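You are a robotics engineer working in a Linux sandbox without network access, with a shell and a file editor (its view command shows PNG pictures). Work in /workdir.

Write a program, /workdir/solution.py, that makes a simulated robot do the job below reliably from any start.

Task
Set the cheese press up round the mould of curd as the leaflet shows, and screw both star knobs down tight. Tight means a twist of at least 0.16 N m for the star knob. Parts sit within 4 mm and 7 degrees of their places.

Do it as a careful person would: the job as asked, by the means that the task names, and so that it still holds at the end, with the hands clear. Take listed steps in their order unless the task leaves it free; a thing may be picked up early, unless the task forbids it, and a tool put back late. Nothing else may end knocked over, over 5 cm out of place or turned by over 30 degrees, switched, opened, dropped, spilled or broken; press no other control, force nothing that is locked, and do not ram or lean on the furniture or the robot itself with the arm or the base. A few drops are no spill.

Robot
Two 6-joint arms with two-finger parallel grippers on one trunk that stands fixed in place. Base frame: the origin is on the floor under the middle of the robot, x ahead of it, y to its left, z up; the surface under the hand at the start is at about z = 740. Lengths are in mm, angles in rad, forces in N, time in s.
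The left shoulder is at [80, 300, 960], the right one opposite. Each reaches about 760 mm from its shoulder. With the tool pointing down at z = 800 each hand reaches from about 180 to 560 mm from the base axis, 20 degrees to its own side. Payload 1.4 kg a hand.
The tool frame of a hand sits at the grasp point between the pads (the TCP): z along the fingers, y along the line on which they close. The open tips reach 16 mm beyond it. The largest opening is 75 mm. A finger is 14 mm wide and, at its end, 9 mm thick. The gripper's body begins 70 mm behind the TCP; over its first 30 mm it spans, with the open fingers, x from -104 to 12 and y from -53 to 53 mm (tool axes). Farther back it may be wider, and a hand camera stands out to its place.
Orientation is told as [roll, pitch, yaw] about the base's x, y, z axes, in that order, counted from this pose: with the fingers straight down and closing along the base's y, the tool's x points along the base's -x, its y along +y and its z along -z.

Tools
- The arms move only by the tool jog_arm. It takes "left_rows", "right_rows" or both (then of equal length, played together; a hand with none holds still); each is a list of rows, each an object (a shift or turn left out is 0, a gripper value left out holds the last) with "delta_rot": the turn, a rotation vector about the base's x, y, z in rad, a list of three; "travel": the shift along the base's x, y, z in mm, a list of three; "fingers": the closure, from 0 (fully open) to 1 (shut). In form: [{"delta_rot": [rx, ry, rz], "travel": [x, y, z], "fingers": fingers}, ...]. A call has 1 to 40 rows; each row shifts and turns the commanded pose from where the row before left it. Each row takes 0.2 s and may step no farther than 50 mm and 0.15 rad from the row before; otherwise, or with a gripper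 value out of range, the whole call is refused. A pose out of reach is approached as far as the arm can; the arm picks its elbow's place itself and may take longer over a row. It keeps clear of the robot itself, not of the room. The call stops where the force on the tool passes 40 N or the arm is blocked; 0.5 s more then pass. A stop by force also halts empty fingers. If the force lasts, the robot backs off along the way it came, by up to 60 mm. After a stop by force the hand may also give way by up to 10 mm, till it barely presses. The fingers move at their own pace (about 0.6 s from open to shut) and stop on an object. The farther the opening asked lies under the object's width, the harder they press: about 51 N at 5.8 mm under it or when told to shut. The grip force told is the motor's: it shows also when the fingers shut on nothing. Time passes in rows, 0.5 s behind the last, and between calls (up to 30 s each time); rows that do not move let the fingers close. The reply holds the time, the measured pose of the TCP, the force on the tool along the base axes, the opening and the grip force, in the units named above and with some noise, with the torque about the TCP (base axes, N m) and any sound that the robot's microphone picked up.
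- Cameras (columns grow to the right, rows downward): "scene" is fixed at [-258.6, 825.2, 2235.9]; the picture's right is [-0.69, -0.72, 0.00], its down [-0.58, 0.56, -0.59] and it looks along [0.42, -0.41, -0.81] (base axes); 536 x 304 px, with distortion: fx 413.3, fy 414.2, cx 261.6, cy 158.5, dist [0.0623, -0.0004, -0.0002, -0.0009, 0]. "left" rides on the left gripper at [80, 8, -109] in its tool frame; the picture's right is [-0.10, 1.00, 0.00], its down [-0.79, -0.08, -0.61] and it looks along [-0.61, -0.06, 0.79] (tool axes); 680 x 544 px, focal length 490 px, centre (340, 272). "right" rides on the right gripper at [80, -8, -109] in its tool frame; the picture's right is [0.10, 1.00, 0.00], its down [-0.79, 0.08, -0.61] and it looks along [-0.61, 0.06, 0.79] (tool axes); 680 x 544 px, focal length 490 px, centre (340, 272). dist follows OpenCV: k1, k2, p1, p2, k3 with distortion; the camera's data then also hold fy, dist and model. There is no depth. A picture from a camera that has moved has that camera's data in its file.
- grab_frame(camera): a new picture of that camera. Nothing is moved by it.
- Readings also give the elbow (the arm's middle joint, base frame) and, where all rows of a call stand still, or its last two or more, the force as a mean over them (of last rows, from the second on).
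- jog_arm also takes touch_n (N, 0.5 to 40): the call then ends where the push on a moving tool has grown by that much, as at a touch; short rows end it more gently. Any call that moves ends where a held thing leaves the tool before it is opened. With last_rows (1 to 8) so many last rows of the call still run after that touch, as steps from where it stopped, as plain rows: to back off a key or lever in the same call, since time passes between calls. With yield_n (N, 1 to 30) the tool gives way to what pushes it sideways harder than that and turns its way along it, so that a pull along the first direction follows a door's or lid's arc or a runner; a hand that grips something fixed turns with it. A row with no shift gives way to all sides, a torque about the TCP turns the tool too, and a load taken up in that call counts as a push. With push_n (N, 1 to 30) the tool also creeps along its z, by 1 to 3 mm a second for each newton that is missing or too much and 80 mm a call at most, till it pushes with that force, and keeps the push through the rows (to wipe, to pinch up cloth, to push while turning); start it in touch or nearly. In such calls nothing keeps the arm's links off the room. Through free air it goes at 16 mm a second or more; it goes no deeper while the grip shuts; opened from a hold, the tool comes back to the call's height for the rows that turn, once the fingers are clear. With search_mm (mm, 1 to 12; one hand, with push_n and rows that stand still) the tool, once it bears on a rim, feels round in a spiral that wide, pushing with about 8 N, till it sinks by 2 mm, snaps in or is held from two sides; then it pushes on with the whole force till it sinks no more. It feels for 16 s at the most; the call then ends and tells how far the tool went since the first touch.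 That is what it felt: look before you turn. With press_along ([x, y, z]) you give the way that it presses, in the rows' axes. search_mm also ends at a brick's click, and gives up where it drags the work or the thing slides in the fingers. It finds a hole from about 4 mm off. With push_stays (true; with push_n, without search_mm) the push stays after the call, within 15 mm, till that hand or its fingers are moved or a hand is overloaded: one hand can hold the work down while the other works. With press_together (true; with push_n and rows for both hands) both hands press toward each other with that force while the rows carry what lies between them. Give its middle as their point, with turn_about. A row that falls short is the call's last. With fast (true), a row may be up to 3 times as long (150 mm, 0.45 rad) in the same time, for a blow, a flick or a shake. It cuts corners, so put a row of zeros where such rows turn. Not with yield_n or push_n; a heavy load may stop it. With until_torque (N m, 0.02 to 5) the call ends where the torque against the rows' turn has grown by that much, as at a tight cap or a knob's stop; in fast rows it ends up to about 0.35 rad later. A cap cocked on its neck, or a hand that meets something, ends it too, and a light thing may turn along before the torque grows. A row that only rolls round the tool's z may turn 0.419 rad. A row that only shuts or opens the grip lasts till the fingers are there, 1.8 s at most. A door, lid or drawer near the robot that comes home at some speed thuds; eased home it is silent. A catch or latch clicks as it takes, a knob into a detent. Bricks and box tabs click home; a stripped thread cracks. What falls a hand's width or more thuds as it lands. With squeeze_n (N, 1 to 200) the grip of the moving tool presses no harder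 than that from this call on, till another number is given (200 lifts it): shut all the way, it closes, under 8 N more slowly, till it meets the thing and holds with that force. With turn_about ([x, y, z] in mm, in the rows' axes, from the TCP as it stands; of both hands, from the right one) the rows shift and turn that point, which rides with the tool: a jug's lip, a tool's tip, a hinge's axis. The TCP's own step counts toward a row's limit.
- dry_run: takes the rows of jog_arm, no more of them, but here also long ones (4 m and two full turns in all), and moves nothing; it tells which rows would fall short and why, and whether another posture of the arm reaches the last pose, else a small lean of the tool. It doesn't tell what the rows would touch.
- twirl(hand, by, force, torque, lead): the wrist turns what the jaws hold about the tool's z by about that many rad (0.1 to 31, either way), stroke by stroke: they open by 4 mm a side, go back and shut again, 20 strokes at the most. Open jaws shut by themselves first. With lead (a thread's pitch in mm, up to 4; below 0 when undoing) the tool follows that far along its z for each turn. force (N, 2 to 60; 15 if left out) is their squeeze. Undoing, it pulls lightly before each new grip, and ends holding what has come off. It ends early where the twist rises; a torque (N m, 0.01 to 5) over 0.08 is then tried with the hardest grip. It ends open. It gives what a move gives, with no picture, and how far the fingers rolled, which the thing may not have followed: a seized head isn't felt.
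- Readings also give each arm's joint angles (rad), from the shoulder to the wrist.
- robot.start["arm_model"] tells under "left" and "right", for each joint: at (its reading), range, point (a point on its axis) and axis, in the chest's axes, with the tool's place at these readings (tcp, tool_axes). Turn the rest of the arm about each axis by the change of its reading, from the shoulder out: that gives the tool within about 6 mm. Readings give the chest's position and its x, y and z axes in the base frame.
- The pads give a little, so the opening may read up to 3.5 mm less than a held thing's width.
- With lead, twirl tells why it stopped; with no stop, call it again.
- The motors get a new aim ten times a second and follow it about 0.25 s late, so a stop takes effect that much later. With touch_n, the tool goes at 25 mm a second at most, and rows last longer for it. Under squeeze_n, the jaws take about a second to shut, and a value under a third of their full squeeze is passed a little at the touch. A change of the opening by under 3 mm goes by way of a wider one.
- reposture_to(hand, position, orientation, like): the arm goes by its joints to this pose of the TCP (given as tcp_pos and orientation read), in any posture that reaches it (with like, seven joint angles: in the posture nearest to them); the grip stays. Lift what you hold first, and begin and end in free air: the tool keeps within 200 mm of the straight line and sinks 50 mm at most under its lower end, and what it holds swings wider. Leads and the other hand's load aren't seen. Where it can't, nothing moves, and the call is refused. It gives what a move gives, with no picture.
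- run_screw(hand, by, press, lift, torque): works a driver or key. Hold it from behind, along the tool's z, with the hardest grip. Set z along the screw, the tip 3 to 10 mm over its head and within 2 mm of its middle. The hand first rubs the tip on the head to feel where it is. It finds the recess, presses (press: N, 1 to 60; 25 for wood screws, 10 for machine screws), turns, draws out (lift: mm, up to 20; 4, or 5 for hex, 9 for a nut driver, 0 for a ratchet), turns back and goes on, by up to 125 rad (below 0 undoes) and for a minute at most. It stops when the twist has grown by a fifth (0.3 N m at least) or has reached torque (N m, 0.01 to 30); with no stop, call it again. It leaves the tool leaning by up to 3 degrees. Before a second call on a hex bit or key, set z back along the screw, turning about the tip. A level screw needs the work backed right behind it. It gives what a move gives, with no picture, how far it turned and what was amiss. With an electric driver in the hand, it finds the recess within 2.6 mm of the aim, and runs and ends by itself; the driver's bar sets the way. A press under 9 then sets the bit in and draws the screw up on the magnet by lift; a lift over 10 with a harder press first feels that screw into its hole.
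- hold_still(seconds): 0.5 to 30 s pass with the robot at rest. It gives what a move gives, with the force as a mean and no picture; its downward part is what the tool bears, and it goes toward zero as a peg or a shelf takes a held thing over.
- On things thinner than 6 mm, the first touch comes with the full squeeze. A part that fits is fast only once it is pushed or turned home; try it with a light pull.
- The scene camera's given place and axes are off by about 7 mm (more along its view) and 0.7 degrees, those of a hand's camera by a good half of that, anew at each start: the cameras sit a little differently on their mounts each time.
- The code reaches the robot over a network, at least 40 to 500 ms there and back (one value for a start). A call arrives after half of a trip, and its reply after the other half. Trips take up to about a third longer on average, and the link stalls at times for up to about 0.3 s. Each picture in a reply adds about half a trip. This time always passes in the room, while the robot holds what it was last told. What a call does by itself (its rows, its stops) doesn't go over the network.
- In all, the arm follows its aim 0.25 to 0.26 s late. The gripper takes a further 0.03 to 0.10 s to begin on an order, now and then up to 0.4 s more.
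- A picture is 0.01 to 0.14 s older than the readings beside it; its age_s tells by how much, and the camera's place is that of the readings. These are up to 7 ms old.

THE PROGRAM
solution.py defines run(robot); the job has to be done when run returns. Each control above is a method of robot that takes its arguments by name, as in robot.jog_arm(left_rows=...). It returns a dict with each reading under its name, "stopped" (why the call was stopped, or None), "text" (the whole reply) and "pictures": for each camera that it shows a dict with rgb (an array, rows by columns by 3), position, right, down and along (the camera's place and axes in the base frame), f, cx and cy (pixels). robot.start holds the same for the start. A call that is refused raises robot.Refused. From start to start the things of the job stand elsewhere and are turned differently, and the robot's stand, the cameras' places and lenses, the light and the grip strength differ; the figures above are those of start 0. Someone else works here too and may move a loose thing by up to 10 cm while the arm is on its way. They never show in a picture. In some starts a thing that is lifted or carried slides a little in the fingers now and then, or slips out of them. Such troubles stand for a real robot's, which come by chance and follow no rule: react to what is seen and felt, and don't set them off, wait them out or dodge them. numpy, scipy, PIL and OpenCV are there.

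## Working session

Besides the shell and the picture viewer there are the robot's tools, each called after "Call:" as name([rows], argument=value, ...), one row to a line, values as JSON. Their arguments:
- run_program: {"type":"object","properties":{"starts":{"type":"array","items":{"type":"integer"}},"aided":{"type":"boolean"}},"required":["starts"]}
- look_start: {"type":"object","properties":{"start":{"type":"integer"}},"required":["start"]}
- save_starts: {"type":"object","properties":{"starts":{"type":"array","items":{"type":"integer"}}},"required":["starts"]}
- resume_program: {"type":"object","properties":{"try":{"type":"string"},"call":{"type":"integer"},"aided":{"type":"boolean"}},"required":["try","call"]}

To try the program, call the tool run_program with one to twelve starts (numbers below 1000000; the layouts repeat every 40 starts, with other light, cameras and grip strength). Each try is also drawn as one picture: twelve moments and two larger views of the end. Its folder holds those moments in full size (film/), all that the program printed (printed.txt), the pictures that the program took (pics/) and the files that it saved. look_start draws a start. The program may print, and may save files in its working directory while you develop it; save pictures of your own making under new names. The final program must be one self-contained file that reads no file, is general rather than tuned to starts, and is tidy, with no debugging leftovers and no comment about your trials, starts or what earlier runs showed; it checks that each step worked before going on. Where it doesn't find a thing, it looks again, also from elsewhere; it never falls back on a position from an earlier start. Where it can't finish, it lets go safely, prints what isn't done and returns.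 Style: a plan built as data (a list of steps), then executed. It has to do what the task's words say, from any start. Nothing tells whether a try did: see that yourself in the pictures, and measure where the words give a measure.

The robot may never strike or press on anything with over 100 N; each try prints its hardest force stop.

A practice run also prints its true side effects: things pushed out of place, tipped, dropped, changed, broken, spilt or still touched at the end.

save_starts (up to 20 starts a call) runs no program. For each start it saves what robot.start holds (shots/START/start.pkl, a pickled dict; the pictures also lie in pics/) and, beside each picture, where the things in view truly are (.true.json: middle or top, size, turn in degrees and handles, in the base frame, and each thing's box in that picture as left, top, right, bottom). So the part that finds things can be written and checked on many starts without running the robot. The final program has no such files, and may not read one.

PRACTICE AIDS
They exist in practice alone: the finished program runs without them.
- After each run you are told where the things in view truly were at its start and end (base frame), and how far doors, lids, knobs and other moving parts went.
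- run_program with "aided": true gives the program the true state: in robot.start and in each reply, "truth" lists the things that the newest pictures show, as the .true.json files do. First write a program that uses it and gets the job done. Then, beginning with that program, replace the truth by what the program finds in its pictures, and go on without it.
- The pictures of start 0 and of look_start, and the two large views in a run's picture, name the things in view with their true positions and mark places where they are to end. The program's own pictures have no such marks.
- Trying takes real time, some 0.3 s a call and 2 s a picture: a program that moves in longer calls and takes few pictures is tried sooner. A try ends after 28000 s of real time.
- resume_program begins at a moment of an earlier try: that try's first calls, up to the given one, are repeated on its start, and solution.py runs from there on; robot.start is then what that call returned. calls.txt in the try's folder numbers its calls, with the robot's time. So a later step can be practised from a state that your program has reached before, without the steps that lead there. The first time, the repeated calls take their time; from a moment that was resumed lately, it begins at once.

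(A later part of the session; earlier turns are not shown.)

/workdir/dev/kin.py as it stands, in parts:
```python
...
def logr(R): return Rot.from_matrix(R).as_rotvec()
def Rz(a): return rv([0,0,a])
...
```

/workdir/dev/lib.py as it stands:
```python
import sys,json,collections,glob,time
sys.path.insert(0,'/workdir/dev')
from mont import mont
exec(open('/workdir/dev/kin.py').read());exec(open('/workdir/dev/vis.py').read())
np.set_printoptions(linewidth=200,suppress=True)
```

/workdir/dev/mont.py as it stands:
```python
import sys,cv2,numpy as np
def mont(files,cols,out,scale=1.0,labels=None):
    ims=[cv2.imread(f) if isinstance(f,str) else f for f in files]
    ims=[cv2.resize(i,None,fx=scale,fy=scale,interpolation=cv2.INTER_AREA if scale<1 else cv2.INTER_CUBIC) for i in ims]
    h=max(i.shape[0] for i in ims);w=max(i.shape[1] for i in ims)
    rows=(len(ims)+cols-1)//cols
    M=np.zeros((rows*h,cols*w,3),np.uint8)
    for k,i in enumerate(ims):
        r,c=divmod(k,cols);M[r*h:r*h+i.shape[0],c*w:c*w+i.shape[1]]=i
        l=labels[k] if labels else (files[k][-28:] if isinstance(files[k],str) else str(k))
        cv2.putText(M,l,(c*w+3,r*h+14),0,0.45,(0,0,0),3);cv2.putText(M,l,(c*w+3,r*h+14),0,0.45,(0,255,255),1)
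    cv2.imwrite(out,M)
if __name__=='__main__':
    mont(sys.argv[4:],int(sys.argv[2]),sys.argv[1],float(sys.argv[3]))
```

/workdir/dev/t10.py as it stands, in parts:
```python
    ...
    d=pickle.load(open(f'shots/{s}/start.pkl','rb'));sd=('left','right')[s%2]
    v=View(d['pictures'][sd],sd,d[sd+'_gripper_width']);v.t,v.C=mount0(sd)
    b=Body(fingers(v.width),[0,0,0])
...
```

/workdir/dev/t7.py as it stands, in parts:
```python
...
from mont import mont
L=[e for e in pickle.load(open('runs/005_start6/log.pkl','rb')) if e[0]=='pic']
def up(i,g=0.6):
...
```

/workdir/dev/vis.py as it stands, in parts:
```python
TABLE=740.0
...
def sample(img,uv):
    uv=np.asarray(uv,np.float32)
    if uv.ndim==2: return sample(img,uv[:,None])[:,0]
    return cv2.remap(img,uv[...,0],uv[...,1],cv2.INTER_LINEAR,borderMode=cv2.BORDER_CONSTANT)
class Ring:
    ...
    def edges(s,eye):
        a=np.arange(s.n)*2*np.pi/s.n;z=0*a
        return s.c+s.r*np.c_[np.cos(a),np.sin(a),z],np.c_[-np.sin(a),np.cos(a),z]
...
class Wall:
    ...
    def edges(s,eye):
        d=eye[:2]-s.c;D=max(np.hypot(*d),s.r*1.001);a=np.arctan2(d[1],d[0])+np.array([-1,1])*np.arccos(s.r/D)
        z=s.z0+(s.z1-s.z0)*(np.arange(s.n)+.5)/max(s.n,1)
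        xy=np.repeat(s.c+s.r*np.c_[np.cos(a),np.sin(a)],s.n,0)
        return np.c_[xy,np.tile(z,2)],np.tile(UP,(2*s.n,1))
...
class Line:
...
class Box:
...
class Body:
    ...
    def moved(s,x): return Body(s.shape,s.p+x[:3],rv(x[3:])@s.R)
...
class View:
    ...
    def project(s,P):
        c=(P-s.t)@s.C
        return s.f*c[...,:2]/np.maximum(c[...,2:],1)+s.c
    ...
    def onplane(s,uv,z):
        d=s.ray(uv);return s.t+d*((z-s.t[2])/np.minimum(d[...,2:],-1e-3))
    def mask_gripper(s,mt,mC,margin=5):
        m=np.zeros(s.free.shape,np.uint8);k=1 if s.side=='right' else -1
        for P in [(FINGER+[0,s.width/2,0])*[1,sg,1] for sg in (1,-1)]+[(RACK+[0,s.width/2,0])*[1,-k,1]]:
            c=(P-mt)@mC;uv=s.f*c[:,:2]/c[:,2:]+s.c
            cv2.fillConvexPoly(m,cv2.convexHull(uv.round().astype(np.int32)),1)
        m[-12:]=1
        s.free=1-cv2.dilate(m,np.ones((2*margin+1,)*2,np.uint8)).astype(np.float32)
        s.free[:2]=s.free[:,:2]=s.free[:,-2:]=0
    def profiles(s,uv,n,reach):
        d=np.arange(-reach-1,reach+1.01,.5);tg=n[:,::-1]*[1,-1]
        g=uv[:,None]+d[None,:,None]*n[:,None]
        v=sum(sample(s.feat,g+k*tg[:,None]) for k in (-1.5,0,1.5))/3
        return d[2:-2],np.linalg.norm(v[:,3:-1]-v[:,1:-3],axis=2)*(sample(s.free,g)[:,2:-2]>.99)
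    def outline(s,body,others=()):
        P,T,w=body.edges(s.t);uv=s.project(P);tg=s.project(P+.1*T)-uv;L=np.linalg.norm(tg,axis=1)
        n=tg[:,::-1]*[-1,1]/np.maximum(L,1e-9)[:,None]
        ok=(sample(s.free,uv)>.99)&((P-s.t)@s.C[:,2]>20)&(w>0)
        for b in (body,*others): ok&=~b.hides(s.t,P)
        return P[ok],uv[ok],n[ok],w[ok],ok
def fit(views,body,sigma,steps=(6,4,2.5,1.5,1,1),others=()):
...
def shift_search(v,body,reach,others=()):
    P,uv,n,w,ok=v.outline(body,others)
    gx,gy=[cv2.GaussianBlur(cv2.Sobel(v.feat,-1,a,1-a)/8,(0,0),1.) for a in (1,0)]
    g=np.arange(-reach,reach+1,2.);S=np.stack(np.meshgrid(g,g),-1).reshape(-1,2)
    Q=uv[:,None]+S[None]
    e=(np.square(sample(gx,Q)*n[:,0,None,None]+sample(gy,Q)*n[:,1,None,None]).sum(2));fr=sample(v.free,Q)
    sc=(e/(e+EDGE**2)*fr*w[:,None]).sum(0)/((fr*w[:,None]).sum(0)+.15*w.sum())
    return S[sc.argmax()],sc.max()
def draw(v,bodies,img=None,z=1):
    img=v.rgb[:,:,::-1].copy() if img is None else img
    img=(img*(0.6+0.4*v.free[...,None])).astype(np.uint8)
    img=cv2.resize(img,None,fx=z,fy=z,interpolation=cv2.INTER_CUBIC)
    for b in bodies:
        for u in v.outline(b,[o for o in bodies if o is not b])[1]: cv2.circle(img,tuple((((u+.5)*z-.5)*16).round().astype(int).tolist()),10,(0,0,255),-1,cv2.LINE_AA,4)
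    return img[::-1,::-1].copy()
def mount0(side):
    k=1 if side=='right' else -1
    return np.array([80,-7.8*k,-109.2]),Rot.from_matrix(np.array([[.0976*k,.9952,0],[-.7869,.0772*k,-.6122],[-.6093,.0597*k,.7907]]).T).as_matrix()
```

View /workdir/dev/m1.png

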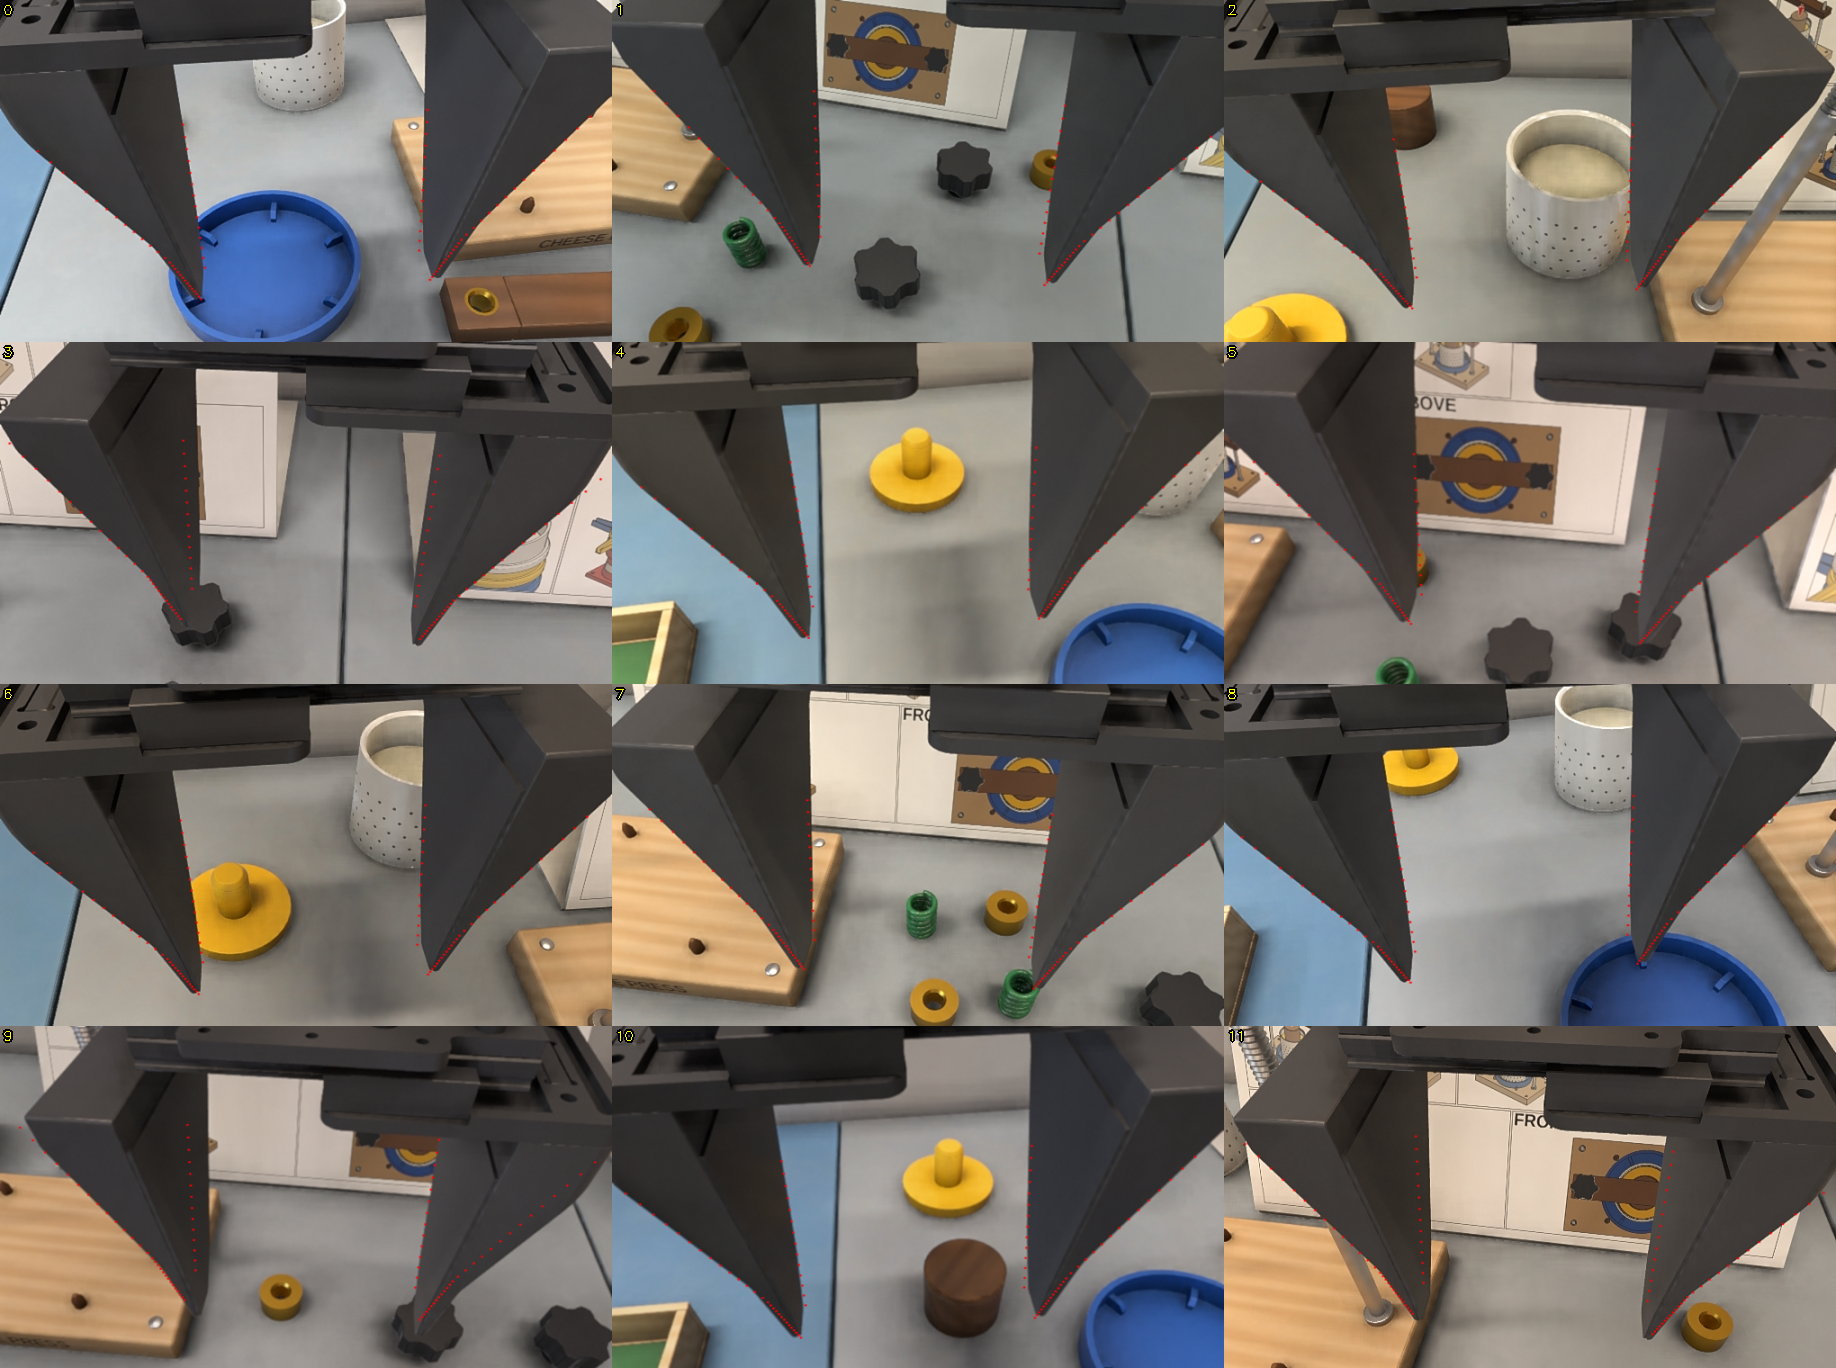

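```bash
cd /workdir; cat > dev/t11.py <<'E'
from lib import *
from scipy.optimize import least_squares
from scipy.sparse import lil_matrix
def segs(s):
    A0,A1,A2=(5.4,s[0],16),(s[1],s[2],s[3]),(s[4],s[5],-50)
    B0,B1,B2,B3=(5.4,0,16),(s[6],0,s[7]),(s[8],0,-10),(s[9],0,-35)
    return [(A0,A1,10),(A1,A2,14),(B0,B1,6),(B1,B2,10),(B2,B3,8)]
def fingers(w,s):
    return [Line(*[(p[0],g*(p[1]+w/2),p[2]) for p in (a,b)],n) for g in (1,-1) for a,b,n in segs(s)]
s=np.array([1,5.4,6.3,-7,7,22.5,-5,16,-17,-32.])
G=[]
for k in range(40):
    d=pickle.load(open(f'shots/{k}/start.pkl','rb'))
    for sd in ('left','right'): G.append([View(d['pictures'][sd],sd,d[sd+'_gripper_width'])])
L=[e for e in pickle.load(open('runs/005_start6/log.pkl','rb')) if e[0]=='pic']
G[13]+=[View(L[i][3],'right',L[i][5]['right_gripper_width']) for i in (4,10,10,9)]
for g in G:
    for v in g: v.t,v.C=mount0(v.side);v.rgb=v.rgb if g in G[:12] else None;v.hsv=None
def init(g,s):
    v=g[0];best=(-1,)
    for dz in (-8,-4,0,4,8):
        b=Body(fingers(v.width,s),v.C[:,2]*dz);S,sc=shift_search(v,b,40)
        b=b.moved(np.r_[v.C[:,:2]@S*120/v.f,0,0,0]);b,sc,H,n=fit([v],b,np.r_[8,8,8,0,0,0],(4,3,2,1.5,1))
        if sc>best[0]:best=(sc,b.p)
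    return best[1]
for it,rch in enumerate((6,4,3,2)):
    if it in(0,2): O=np.array([init(g,s) for g in G])
    obs=[]
    for k,g in enumerate(G):
        for v in g:
            P,uv,n,w,ok=v.outline(Body(fingers(v.width,s),O[k]));d,e=v.profiles(uv,n,rch);j=e[:,1:-1].argmax(1);i=np.arange(len(j));a,m,c=e[i,j],e[i,j+1],e[i,j+2]
            D=d[j+1]+.25*np.clip((a-c)/np.minimum(a-2*m+c,-1e-6),-1,1);gd=m>6
            obs.append((k,v,np.where(ok)[0][gd],(uv+D[:,None]*n)[gd],n[gd]))
    def res(x):
        r=[];O=x[10:].reshape(-1,3);cache={}
        for k,v,i,uv,n in obs:
            key=round(v.width,1)
            if key not in cache: cache[key]=Body(fingers(key,x[:10]),[0,0,0]).edges(np.zeros(3))[0]
            r.append(((v.project(cache[key][i]+O[k])-uv)*n).sum(1))
        return np.concatenate(r+[(x[:10]-s)*.5,O.ravel()*.02])
    N=len(res(np.r_[s,O.ravel()]));Sp=lil_matrix((N,10+O.size));Sp[:,:10]=1;r0=0
    for k,v,i,uv,n in obs: Sp[r0:r0+len(i),10+3*k:13+3*k]=1;r0+=len(i)
    for j in range(O.size):Sp[r0+10+j,10+j]=1
    o=least_squares(res,np.r_[s,O.ravel()],jac_sparsity=Sp,loss='cauchy',f_scale=.7,max_nfev=25);s=o.x[:10];O=o.x[10:].reshape(-1,3)
    print(s.round(2),O.mean(0).round(2),O.std(0).round(2),np.median(np.abs(o.fun)))
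print(O[::2].mean(0),O[1::2].mean(0))
mont([draw(G[k][0],[Body(fingers(G[k][0].width,s),O[k])])[120:380] for k in range(12)],3,'dev/m1.png',0.9)
E
time python3 dev/t11.py
```

```text
[  3.54   4.89   7.51  -7.8    6.4   23.07  -5.29  15.59 -18.09 -32.79] [-1.97  0.06  2.91] [3.54 2.24 4.28] 0.7707312786440924
[  3.3    4.8    8.27  -9.51   6.95  22.46  -5.2   15.41 -18.62 -33.36] [-1.98  0.04  2.89] [3.55 2.24 4.25] 0.6407094451718738
[  3.36   5.13   8.19 -10.23   7.15  22.39  -5.64  15.11 -20.34 -33.89] [-1.61 -0.07  1.66] [3.66 2.22 3.92] 0.38908102150221724
[  3.34   5.11   8.29 -10.47   7.02  22.58  -5.83  14.94 -21.44 -34.21] [-1.62 -0.07  1.66] [3.66 2.21 3.9 ] 0.3876105562814027
[-1.74021183 -0.35324111  1.84715893] [-1.49464193  0.21091483  1.46553025]
real	2m18.121s
user	2m4.685s
sys	0m7.068s
```

View /workdir/dev/m1.png

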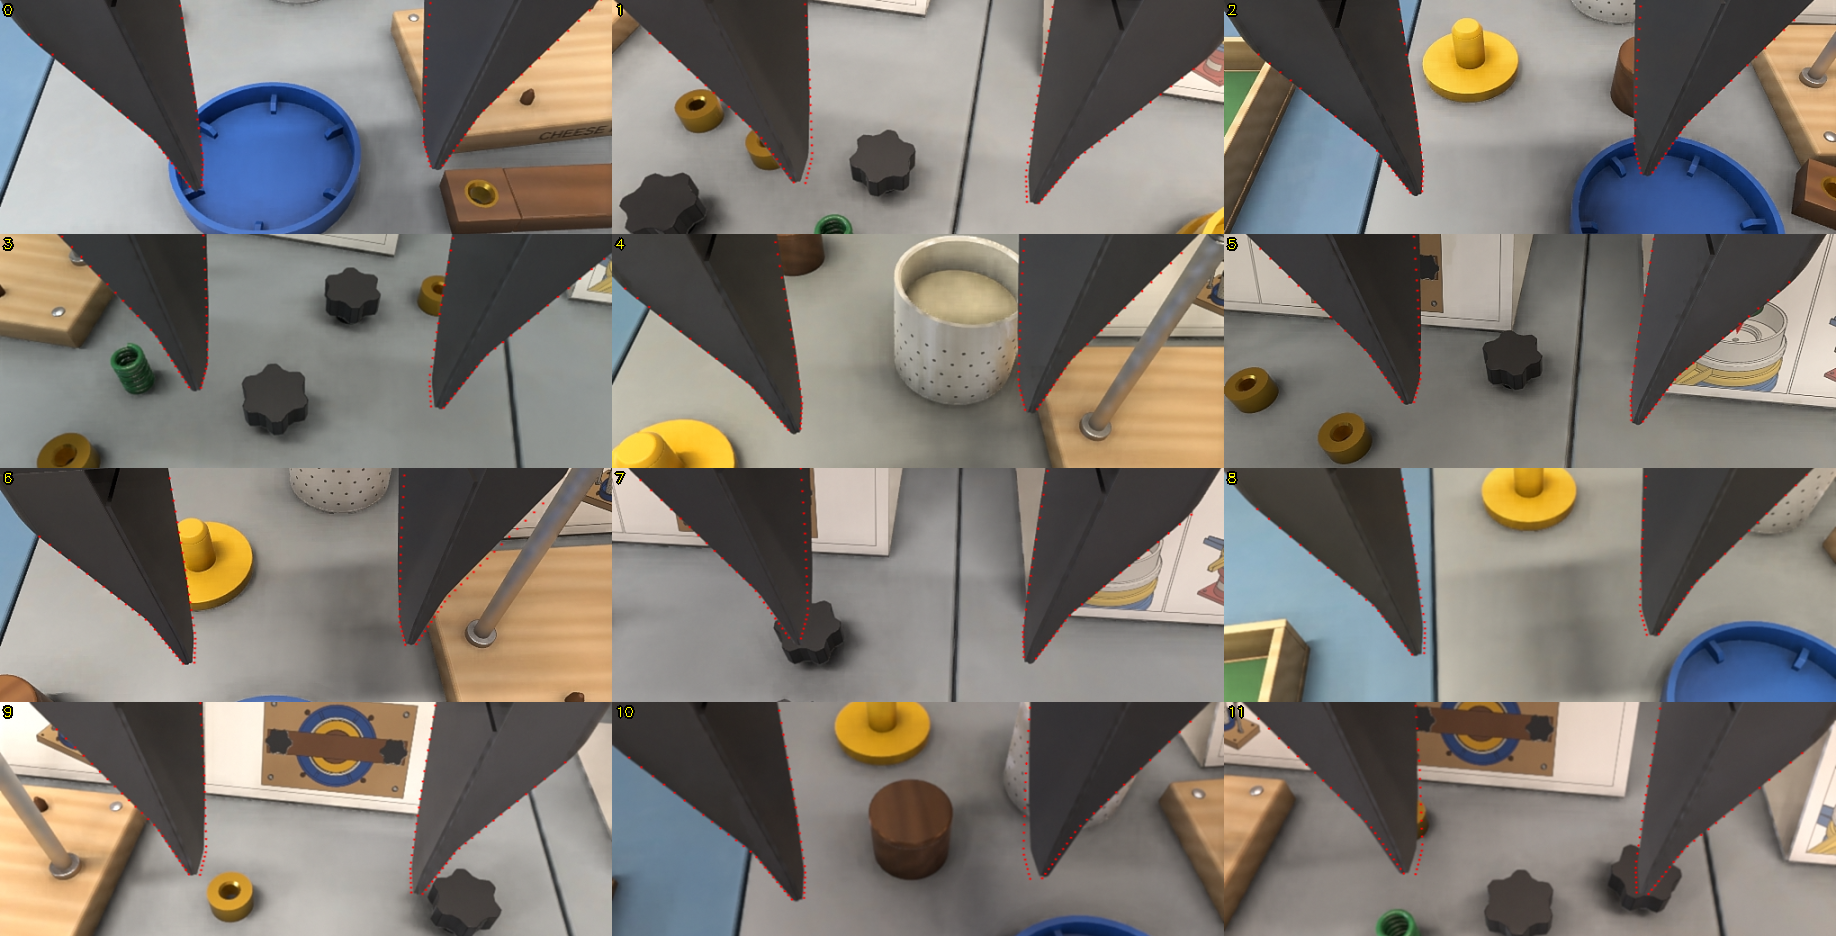

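```bash
cd /workdir; cat > dev/t12.py <<'E'
from lib import *
def press(s):
    sh=[Box(s[0],s[1],0,s[2])]
    for g in (1,-1):
        sh+=[Wall(s[3],26,158,0,88*g,w=1.),Wall(s[4],158,207,0,88*g,w=.7),Wall(s[5],s[2],s[6],0,88*g,n=0),Ring(s[5],s[6],0,88*g,w=.5)]
        for h in (1,-1): sh+=[Wall(s[7],s[2],s[8],s[9]*g,s[9]*h,n=3),Ring(s[10],s[2]+.3,s[11]*g,s[12]*h,n=10)]
    return sh
S0=np.array([68,112,22,5,5,8.5,25,3.6,29,47.4,3.6,56,98.])
def wood(v):
    h,s,V=cv2.split(v.hsv);return ((h>28)&(h<38)&(s>.26)&(s<.55)&(V>.45)).astype(np.uint8)
def find_board(v,guess):
    m=cv2.morphologyEx(wood(v),cv2.MORPH_OPEN,np.ones((5,5)))*(v.free>0)
    g=np.arange(-250,251,4.);X,Y=np.meshgrid(g+guess[0],g+guess[1],indexing='ij')
    uv=v.project(np.stack([X,Y,0*X+TABLE+18],-1));a=sample((2.*m-1).astype(np.float32)*v.free,uv);best=(-1e9,)
    for yaw in np.radians(np.arange(-16,17,2)):
        k=np.arange(-34,35)*4.;U,V=np.meshgrid(k,k,indexing='ij');c,s=np.cos(yaw),np.sin(yaw)
        K=((np.abs(c*U+s*V)<72)&(np.abs(c*V-s*U)<114)).astype(np.float32)
        r=cv2.filter2D(a,-1,K,borderType=cv2.BORDER_CONSTANT);i=np.unravel_index(r.argmax(),r.shape)
        if r[i]>best[0]:best=(r[i],[X[i],Y[i],TABLE],yaw)
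    return best
if __name__=='__main__':
  out={}
  for st,gs in ((3,(459,96)),(1,(548,25))):
    L=[e for e in pickle.load(open(f'runs/006_start{st}/log.pkl','rb')) if e[0]=='pic' and e[2]=='cal'];ims=[];res=[]
    for e in L:
        sd=e[1];v=View(e[3],sd,e[5][sd+'_gripper_width']);v.mask_gripper(*mount0(sd),22)
        sc,p,yaw=find_board(v,gs);b=Body(press(S0),p,Rz(yaw))
        b,s2,H,n=fit([v],b,np.r_[10,10,10,.07,.07,.07],(10,8,6,4,3,2,1.5,1,1))
        print(sd,round(sc),np.round(p),b.p.round(1),np.degrees(logr(b.R)).round(1),round(s2,2),n)
        ims.append(draw(v,[b]));res.append((e,b.p,b.R,s2))
    out[st]=res
    mont(ims[::6],3,f'dev/m{st}.png',0.9)
  pickle.dump(out,open('dev/pnp.pkl','wb'))
E
time python3 dev/t12.py > dev/o.txt; head -36 dev/o.txt
```

```text
left 1744 [473.  66. 740.] [470.6  68.  746.3] [-0.4 -3.8 -0.3] 0.47 334
left 1859 [469.  58. 740.] [465.4  58.3 748.7] [-4.1 -3.1 -1.9] 0.85 349
left 1635 [481.  78. 740.] [477.3  78.1 742.7] [-2.6 -0.9 -2.1] 0.43 375
left 1955 [509.  50. 740.] [508.5  53.8 743.2] [-0.4 -1.4 10.2] 0.21 484
left 1867 [477.  66. 740.] [473.3  64.3 746.7] [ 1.8 -3.6  5.7] 0.39 279
left 1834 [489.  58. 740.] [487.   54.9 743.6] [-1.9 -0.1  7.2] 0.24 364
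left 1734 [481.  82. 740.] [481.9  77.7 743.8] [-2.1 -2.6 -2.5] 0.35 453
left 1763 [481.  66. 740.] [480.8  67.8 744.2] [ 0.1 -2.   3.1] 0.27 336
left 1595 [477.  66. 740.] [471.9  72.9 747.9] [-0.6 -0.7 -1.8] 0.45 415
left 1820 [469.  62. 740.] [461.9  62.6 751.5] [-3.2 -2.4 -1.5] 0.57 336
left 1883 [489.  74. 740.] [492.   80.2 743.1] [ 1.2 -2.5  0.1] 0.42 420
left 1913 [481.  82. 740.] [481.4  76.9 745.9] [-1.8 -3.3 -4. ] 0.48 471
left 1890 [477.  66. 740.] [474.8  66.7 747.6] [ 0.5 -1.2 -5. ] 0.24 426
left 1896 [485.  74. 740.] [479.3  78.2 755.4] [-1.6 -5.  -2. ] 0.66 441
left 1853 [481.  66. 740.] [477.2  70.5 745.9] [-2.3 -3.  -2.2] 0.63 383
left 1762 [477.  62. 740.] [477.3  65.7 745.9] [-1.9 -0.2 -3.2] 0.34 338
left 1865 [473.  54. 740.] [477.9  55.  739.8] [-4.  -2.9 -5. ] 0.37 343
left 1688 [481.  86. 740.] [479.4  85.8 745.9] [ 0.  -3.8 -2.9] 0.53 476
right 1833 [465. 118. 740.] [460.4 115.3 752.8] [ 1.6 -2.8  1.4] 0.67 355
right 1661 [465. 118. 740.] [463.5 112.8 748.6] [ 0.4 -2.6  1.3] 0.69 430
right 1781 [461. 118. 740.] [460.6 114.2 744.6] [ 1.6 -3.7  1.6] 0.77 322
right 1801 [457. 118. 740.] [454.8 116.6 747.8] [ 1.4 -1.   1. ] 0.75 372
right 1605 [465. 114. 740.] [461.6 106.3 751.4] [-0.  -2.7  1.2] 0.79 455
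right 1915 [469. 122. 740.] [458.9 114.9 754.8] [ 1.2 -2.6  1.1] 0.69 468
right 1803 [457. 118. 740.] [456.  117.8 749.2] [ 1.3 -1.5  1.3] 0.73 358
right 1847 [461. 126. 740.] [456.3 120.2 746. ] [ 2.3 -2.4  1.2] 0.7 388
right 1780 [465. 122. 740.] [463.9 120.6 749.3] [ 0.8 -2.5 -0.6] 0.5 364
right 1910 [465. 122. 740.] [461.4 116.  753.3] [ 1.4 -2.8  1.3] 0.71 457
right 1788 [465. 114. 740.] [467.7 117.1 740.9] [ 0.2 -1.7 -1.6] 0.44 442
right 1762 [465. 118. 740.] [465.1 116.4 747. ] [ 1.4 -3.2  1.3] 0.66 432
right 1899 [465. 118. 740.] [459.8 117.6 752.6] [ 1.4 -2.2  1.4] 0.74 388
right 1835 [461. 118. 740.] [458.3 116.1 750.7] [ 1.5 -2.3  1.2] 0.69 364
right 1920 [469. 122. 740.] [475.  120.1 742.1] [ 0.8 -5.4  0. ] 0.51 406
right 1490 [465. 114. 740.] [462.1 108.4 751.2] [-0.1 -2.7  1.2] 0.79 408
right 1604 [453. 118. 740.] [454.7 117.  745.1] [ 1.5 -1.   1.3] 0.75 318
right 1850 [461. 118. 740.] [460.2 116.8 744.4] [ 1.9 -2.4  1.4] 0.68 405
real	0m31.821s
user	0m28.307s
sys	0m1.308s
```

View /workdir/dev/m3.png

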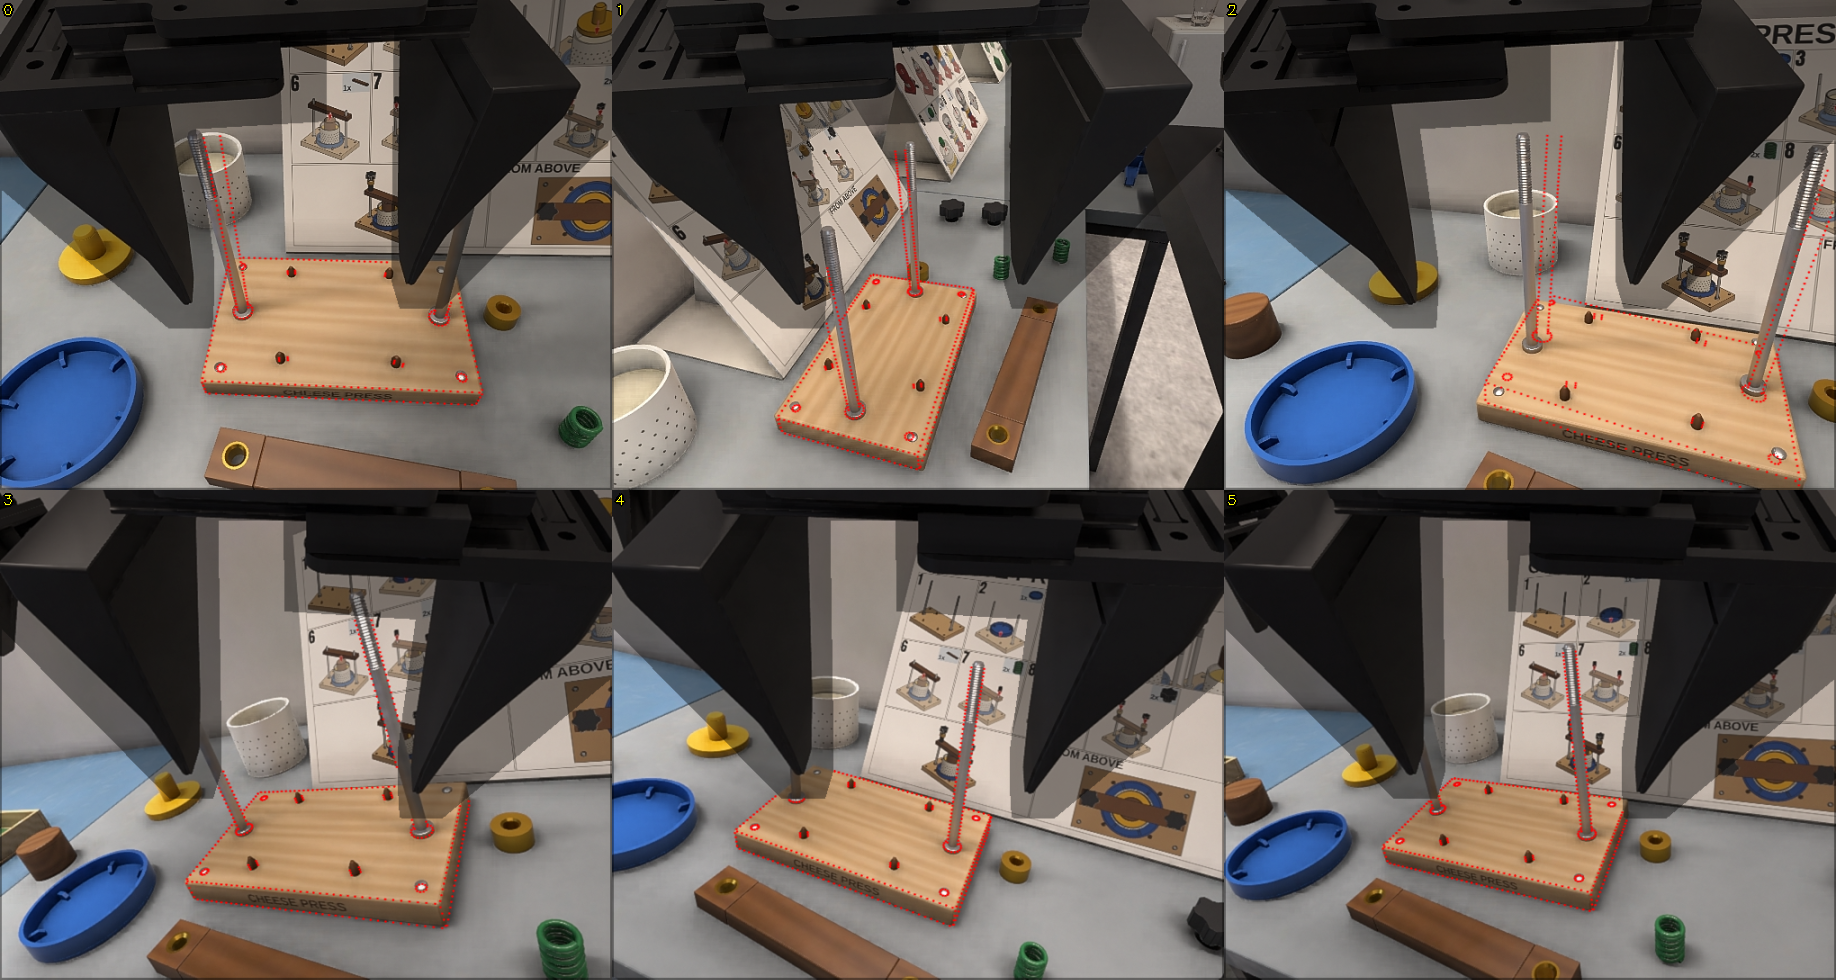

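```bash
cd /workdir; cat > dev/t13.py <<'E'
from t12 import *
from scipy.optimize import least_squares
MARKS=np.array([[47.4*a,47.4*b,27] for a in (1,-1) for b in (1,-1)]+[[56*a,98*b,22.5] for a in (1,-1) for b in (1,-1)])
def snap(v,b):
    m=cv2.morphologyEx(wood(v),cv2.MORPH_OPEN,np.ones((2,2)))
    n,lab,st,cen=cv2.connectedComponentsWithStats(1-m,connectivity=4);S=[]
    for i in range(1,n):
        if not 15<st[i,4]<900: continue
        P=v.onplane(cen[i],b.p[2]+24);px=v.f/np.linalg.norm(P-v.t)
        if 12<st[i,4]/px**2<170 and max(st[i,2:4])<20*px:
            S.append((*cen[i],np.median(v.hsv[...,2][lab==i])<.65 and np.median(v.hsv[...,1][lab==i])>.3))
    S=np.array(S).reshape(-1,3);x=np.zeros(6);sg=np.r_[15,15,12,.07,.07,.07]
    for gate in (24,14,6):
        c=b.moved(x);P=MARKS@c.R.T+c.p;pairs=[]
        for k,p in enumerate(P):
            s=S[S[:,2]==(k<4),:2]
            if len(s):
                d=np.linalg.norm(v.onplane(s,p[2])-p,axis=1)
                if d.min()<gate:pairs.append((k,s[d.argmin()]))
        if len(pairs)<3:return b,0
        k,uv=map(np.array,zip(*pairs))
        def res(x):
            c=b.moved(x);return np.r_[(v.project(MARKS[k]@c.R.T+c.p)-uv).ravel()/.8,x/sg]
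        x=least_squares(res,x,loss='soft_l1',x_scale=sg).x
    return b.moved(x),len(pairs)
if __name__=='__main__':
  VV=[]
  for st,gs in ((3,(459,96)),(1,(548,25))):
    L=[e for e in pickle.load(open(f'runs/006_start{st}/log.pkl','rb')) if e[0]=='pic' and e[2]=='cal']
    for e in L:
        sd=e[1];v=View(e[3],sd,e[5][sd+'_gripper_width']);v.mask_gripper(*mount0(sd),18)
        sc,p,yaw=find_board(v,gs);b=Body(press(S0),p+UP*5,Rz(yaw));b,k=snap(v,b);v.hsv=None
        b,s2,H,n=fit([v],b,np.r_[10,10,10,.07,.07,.07],(4,3,2,1.5,1,1));VV.append([st,e,v,b,s2,k])
  print([(round(a[4],2),a[5]) for a in VV])
  s=S0.copy()
  for it in range(5):
    Hs=np.zeros((13,13));gs=np.zeros(13)
    for a in VV:
        v=a[2];b=Body(press(s),a[3].p,a[3].R);b,a[4],H,n=fit([v],b,np.r_[10,10,10,.07,.07,.07],(2,1.5,1,1));a[3]=b
        if a[4]<.6:continue
        P,uv,n,w,ok=v.outline(b);d,e=v.profiles(uv,n,2.5);j=e[:,1:-1].argmax(1);i=np.arange(len(j));aa,m,c=e[i,j],e[i,j+1],e[i,j+2]
        D=d[j+1]+.25*np.clip((aa-c)/np.minimum(aa-2*m+c,-1e-6),-1,1);w=w*m*m/(m*m+4)/(1+D**2)**2*(np.abs(D)<2.2)
        cols=[]
        for k in range(13):
            Q=Body(press(s+.001*np.eye(13)[k]),b.p,b.R).edges(v.t)[0]
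            cols.append(((v.project(Q[ok])-uv)*n).sum(1)*1000 if len(Q)==len(ok) else 0*D)
        for k in range(6):
            cols.append(((v.project(b.moved(np.eye(6)[k]*1e-4).edges(v.t)[0][ok])-uv)*n).sum(1)*1e4)
        A=np.array(cols).T;Hf=A.T@(A*w[:,None]);g=A.T@(w*D);K=Hf[:13,13:]@np.linalg.inv(Hf[13:,13:]);Hs+=Hf[:13,:13]-K@Hf[13:,:13];gs+=g[:13]-K@g[13:]
    s=s+np.linalg.solve(Hs+20*np.eye(13),gs);print(s.round(2),np.mean([a[4] for a in VV]))
  print([round(a[4],2) for a in VV])
  pickle.dump([(a[0],a[1][1],a[1][5],a[2].t0,a[2].C0,a[3].p,a[3].R,a[4]) for a in VV],open('dev/pnp.pkl','wb'))
  mont([draw(a[2],[a[3]],z=2)[100:1000,200:1200] for a in (VV[0],VV[44])],2,'dev/m1.png',0.95)
E
time python3 dev/t13.py
```

```text
[(0.84, 8), (0.86, 7), (0.66, 8), (0.2, 0), (0.5, 4), (0.77, 7), (0.67, 8), (0.87, 8), (0.77, 7), (0.8, 6), (0.48, 4), (0.71, 7), (0.75, 8), (0.69, 7), (0.75, 8), (0.78, 7), (0.82, 7), (0.74, 8), (0.67, 8), (0.69, 8), (0.78, 8), (0.77, 7), (0.79, 6), (0.71, 7), (0.72, 8), (0.71, 8), (0.73, 8), (0.72, 6), (0.7, 7), (0.66, 8), (0.76, 8), (0.69, 8), (0.51, 4), (0.79, 8), (0.75, 6), (0.66, 8), (0.78, 4), (0.86, 7), (0.81, 4), (0.74, 5), (0.75, 7), (0.8, 7), (0.75, 4), (0.76, 7), (0.81, 8), (0.78, 5), (0.76, 4), (0.76, 6), (0.74, 8), (0.72, 7), (0.78, 4), (0.74, 5), (0.76, 4), (0.78, 5), (0.67, 7), (0.71, 6), (0.67, 7), (0.68, 6), (0.66, 5), (0.7, 7), (0.72, 8), (0.67, 6), (0.68, 4), (0.78, 8), (0.68, 4), (0.64, 7), (0.74, 7), (0.65, 4), (0.68, 4), (0.64, 4), (0.63, 7), (0.72, 8)]
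[ 68.64 112.03  21.02   4.89   4.75   8.78  25.     3.63  29.    47.4    3.27  56.26  97.97] 0.7169950849859662
[ 69.11 112.02  20.19   4.87   4.66   8.91  25.11   3.62  29.    47.4    2.78  56.25  98.04] 0.7746985453847456
[ 69.39 112.    19.75   4.87   4.63   8.95  25.12   3.61  29.    47.4    2.42  56.11  98.11] 0.8241251944335184
[ 69.54 112.02  19.52   4.87   4.62   8.97  25.09   3.6   29.    47.4    2.28  56.04  98.11] 0.8574799688852565
[ 69.61 112.04  19.38   4.88   4.62   8.97  25.05   3.59  29.    47.4    2.22  56.01  98.12] 0.8685231901401826
[0.94, 0.93, 0.91, 0.2, 0.75, 0.88, 0.9, 0.94, 0.87, 0.85, 0.56, 0.89, 0.94, 0.93, 0.92, 0.94, 0.93, 0.91, 0.84, 0.89, 0.91, 0.87, 0.9, 0.84, 0.87, 0.86, 0.9, 0.9, 0.88, 0.89, 0.91, 0.83, 0.81, 0.92, 0.89, 0.92, 0.89, 0.91, 0.92, 0.9, 0.92, 0.9, 0.89, 0.93, 0.93, 0.9, 0.88, 0.93, 0.88, 0.93, 0.89, 0.89, 0.84, 0.91, 0.89, 0.85, 0.89, 0.86, 0.77, 0.87, 0.87, 0.82, 0.84, 0.9, 0.81, 0.88, 0.87, 0.82, 0.77, 0.79, 0.9, 0.87]
real	1m26.762s
user	1m21.066s
sys	0m1.644s
```

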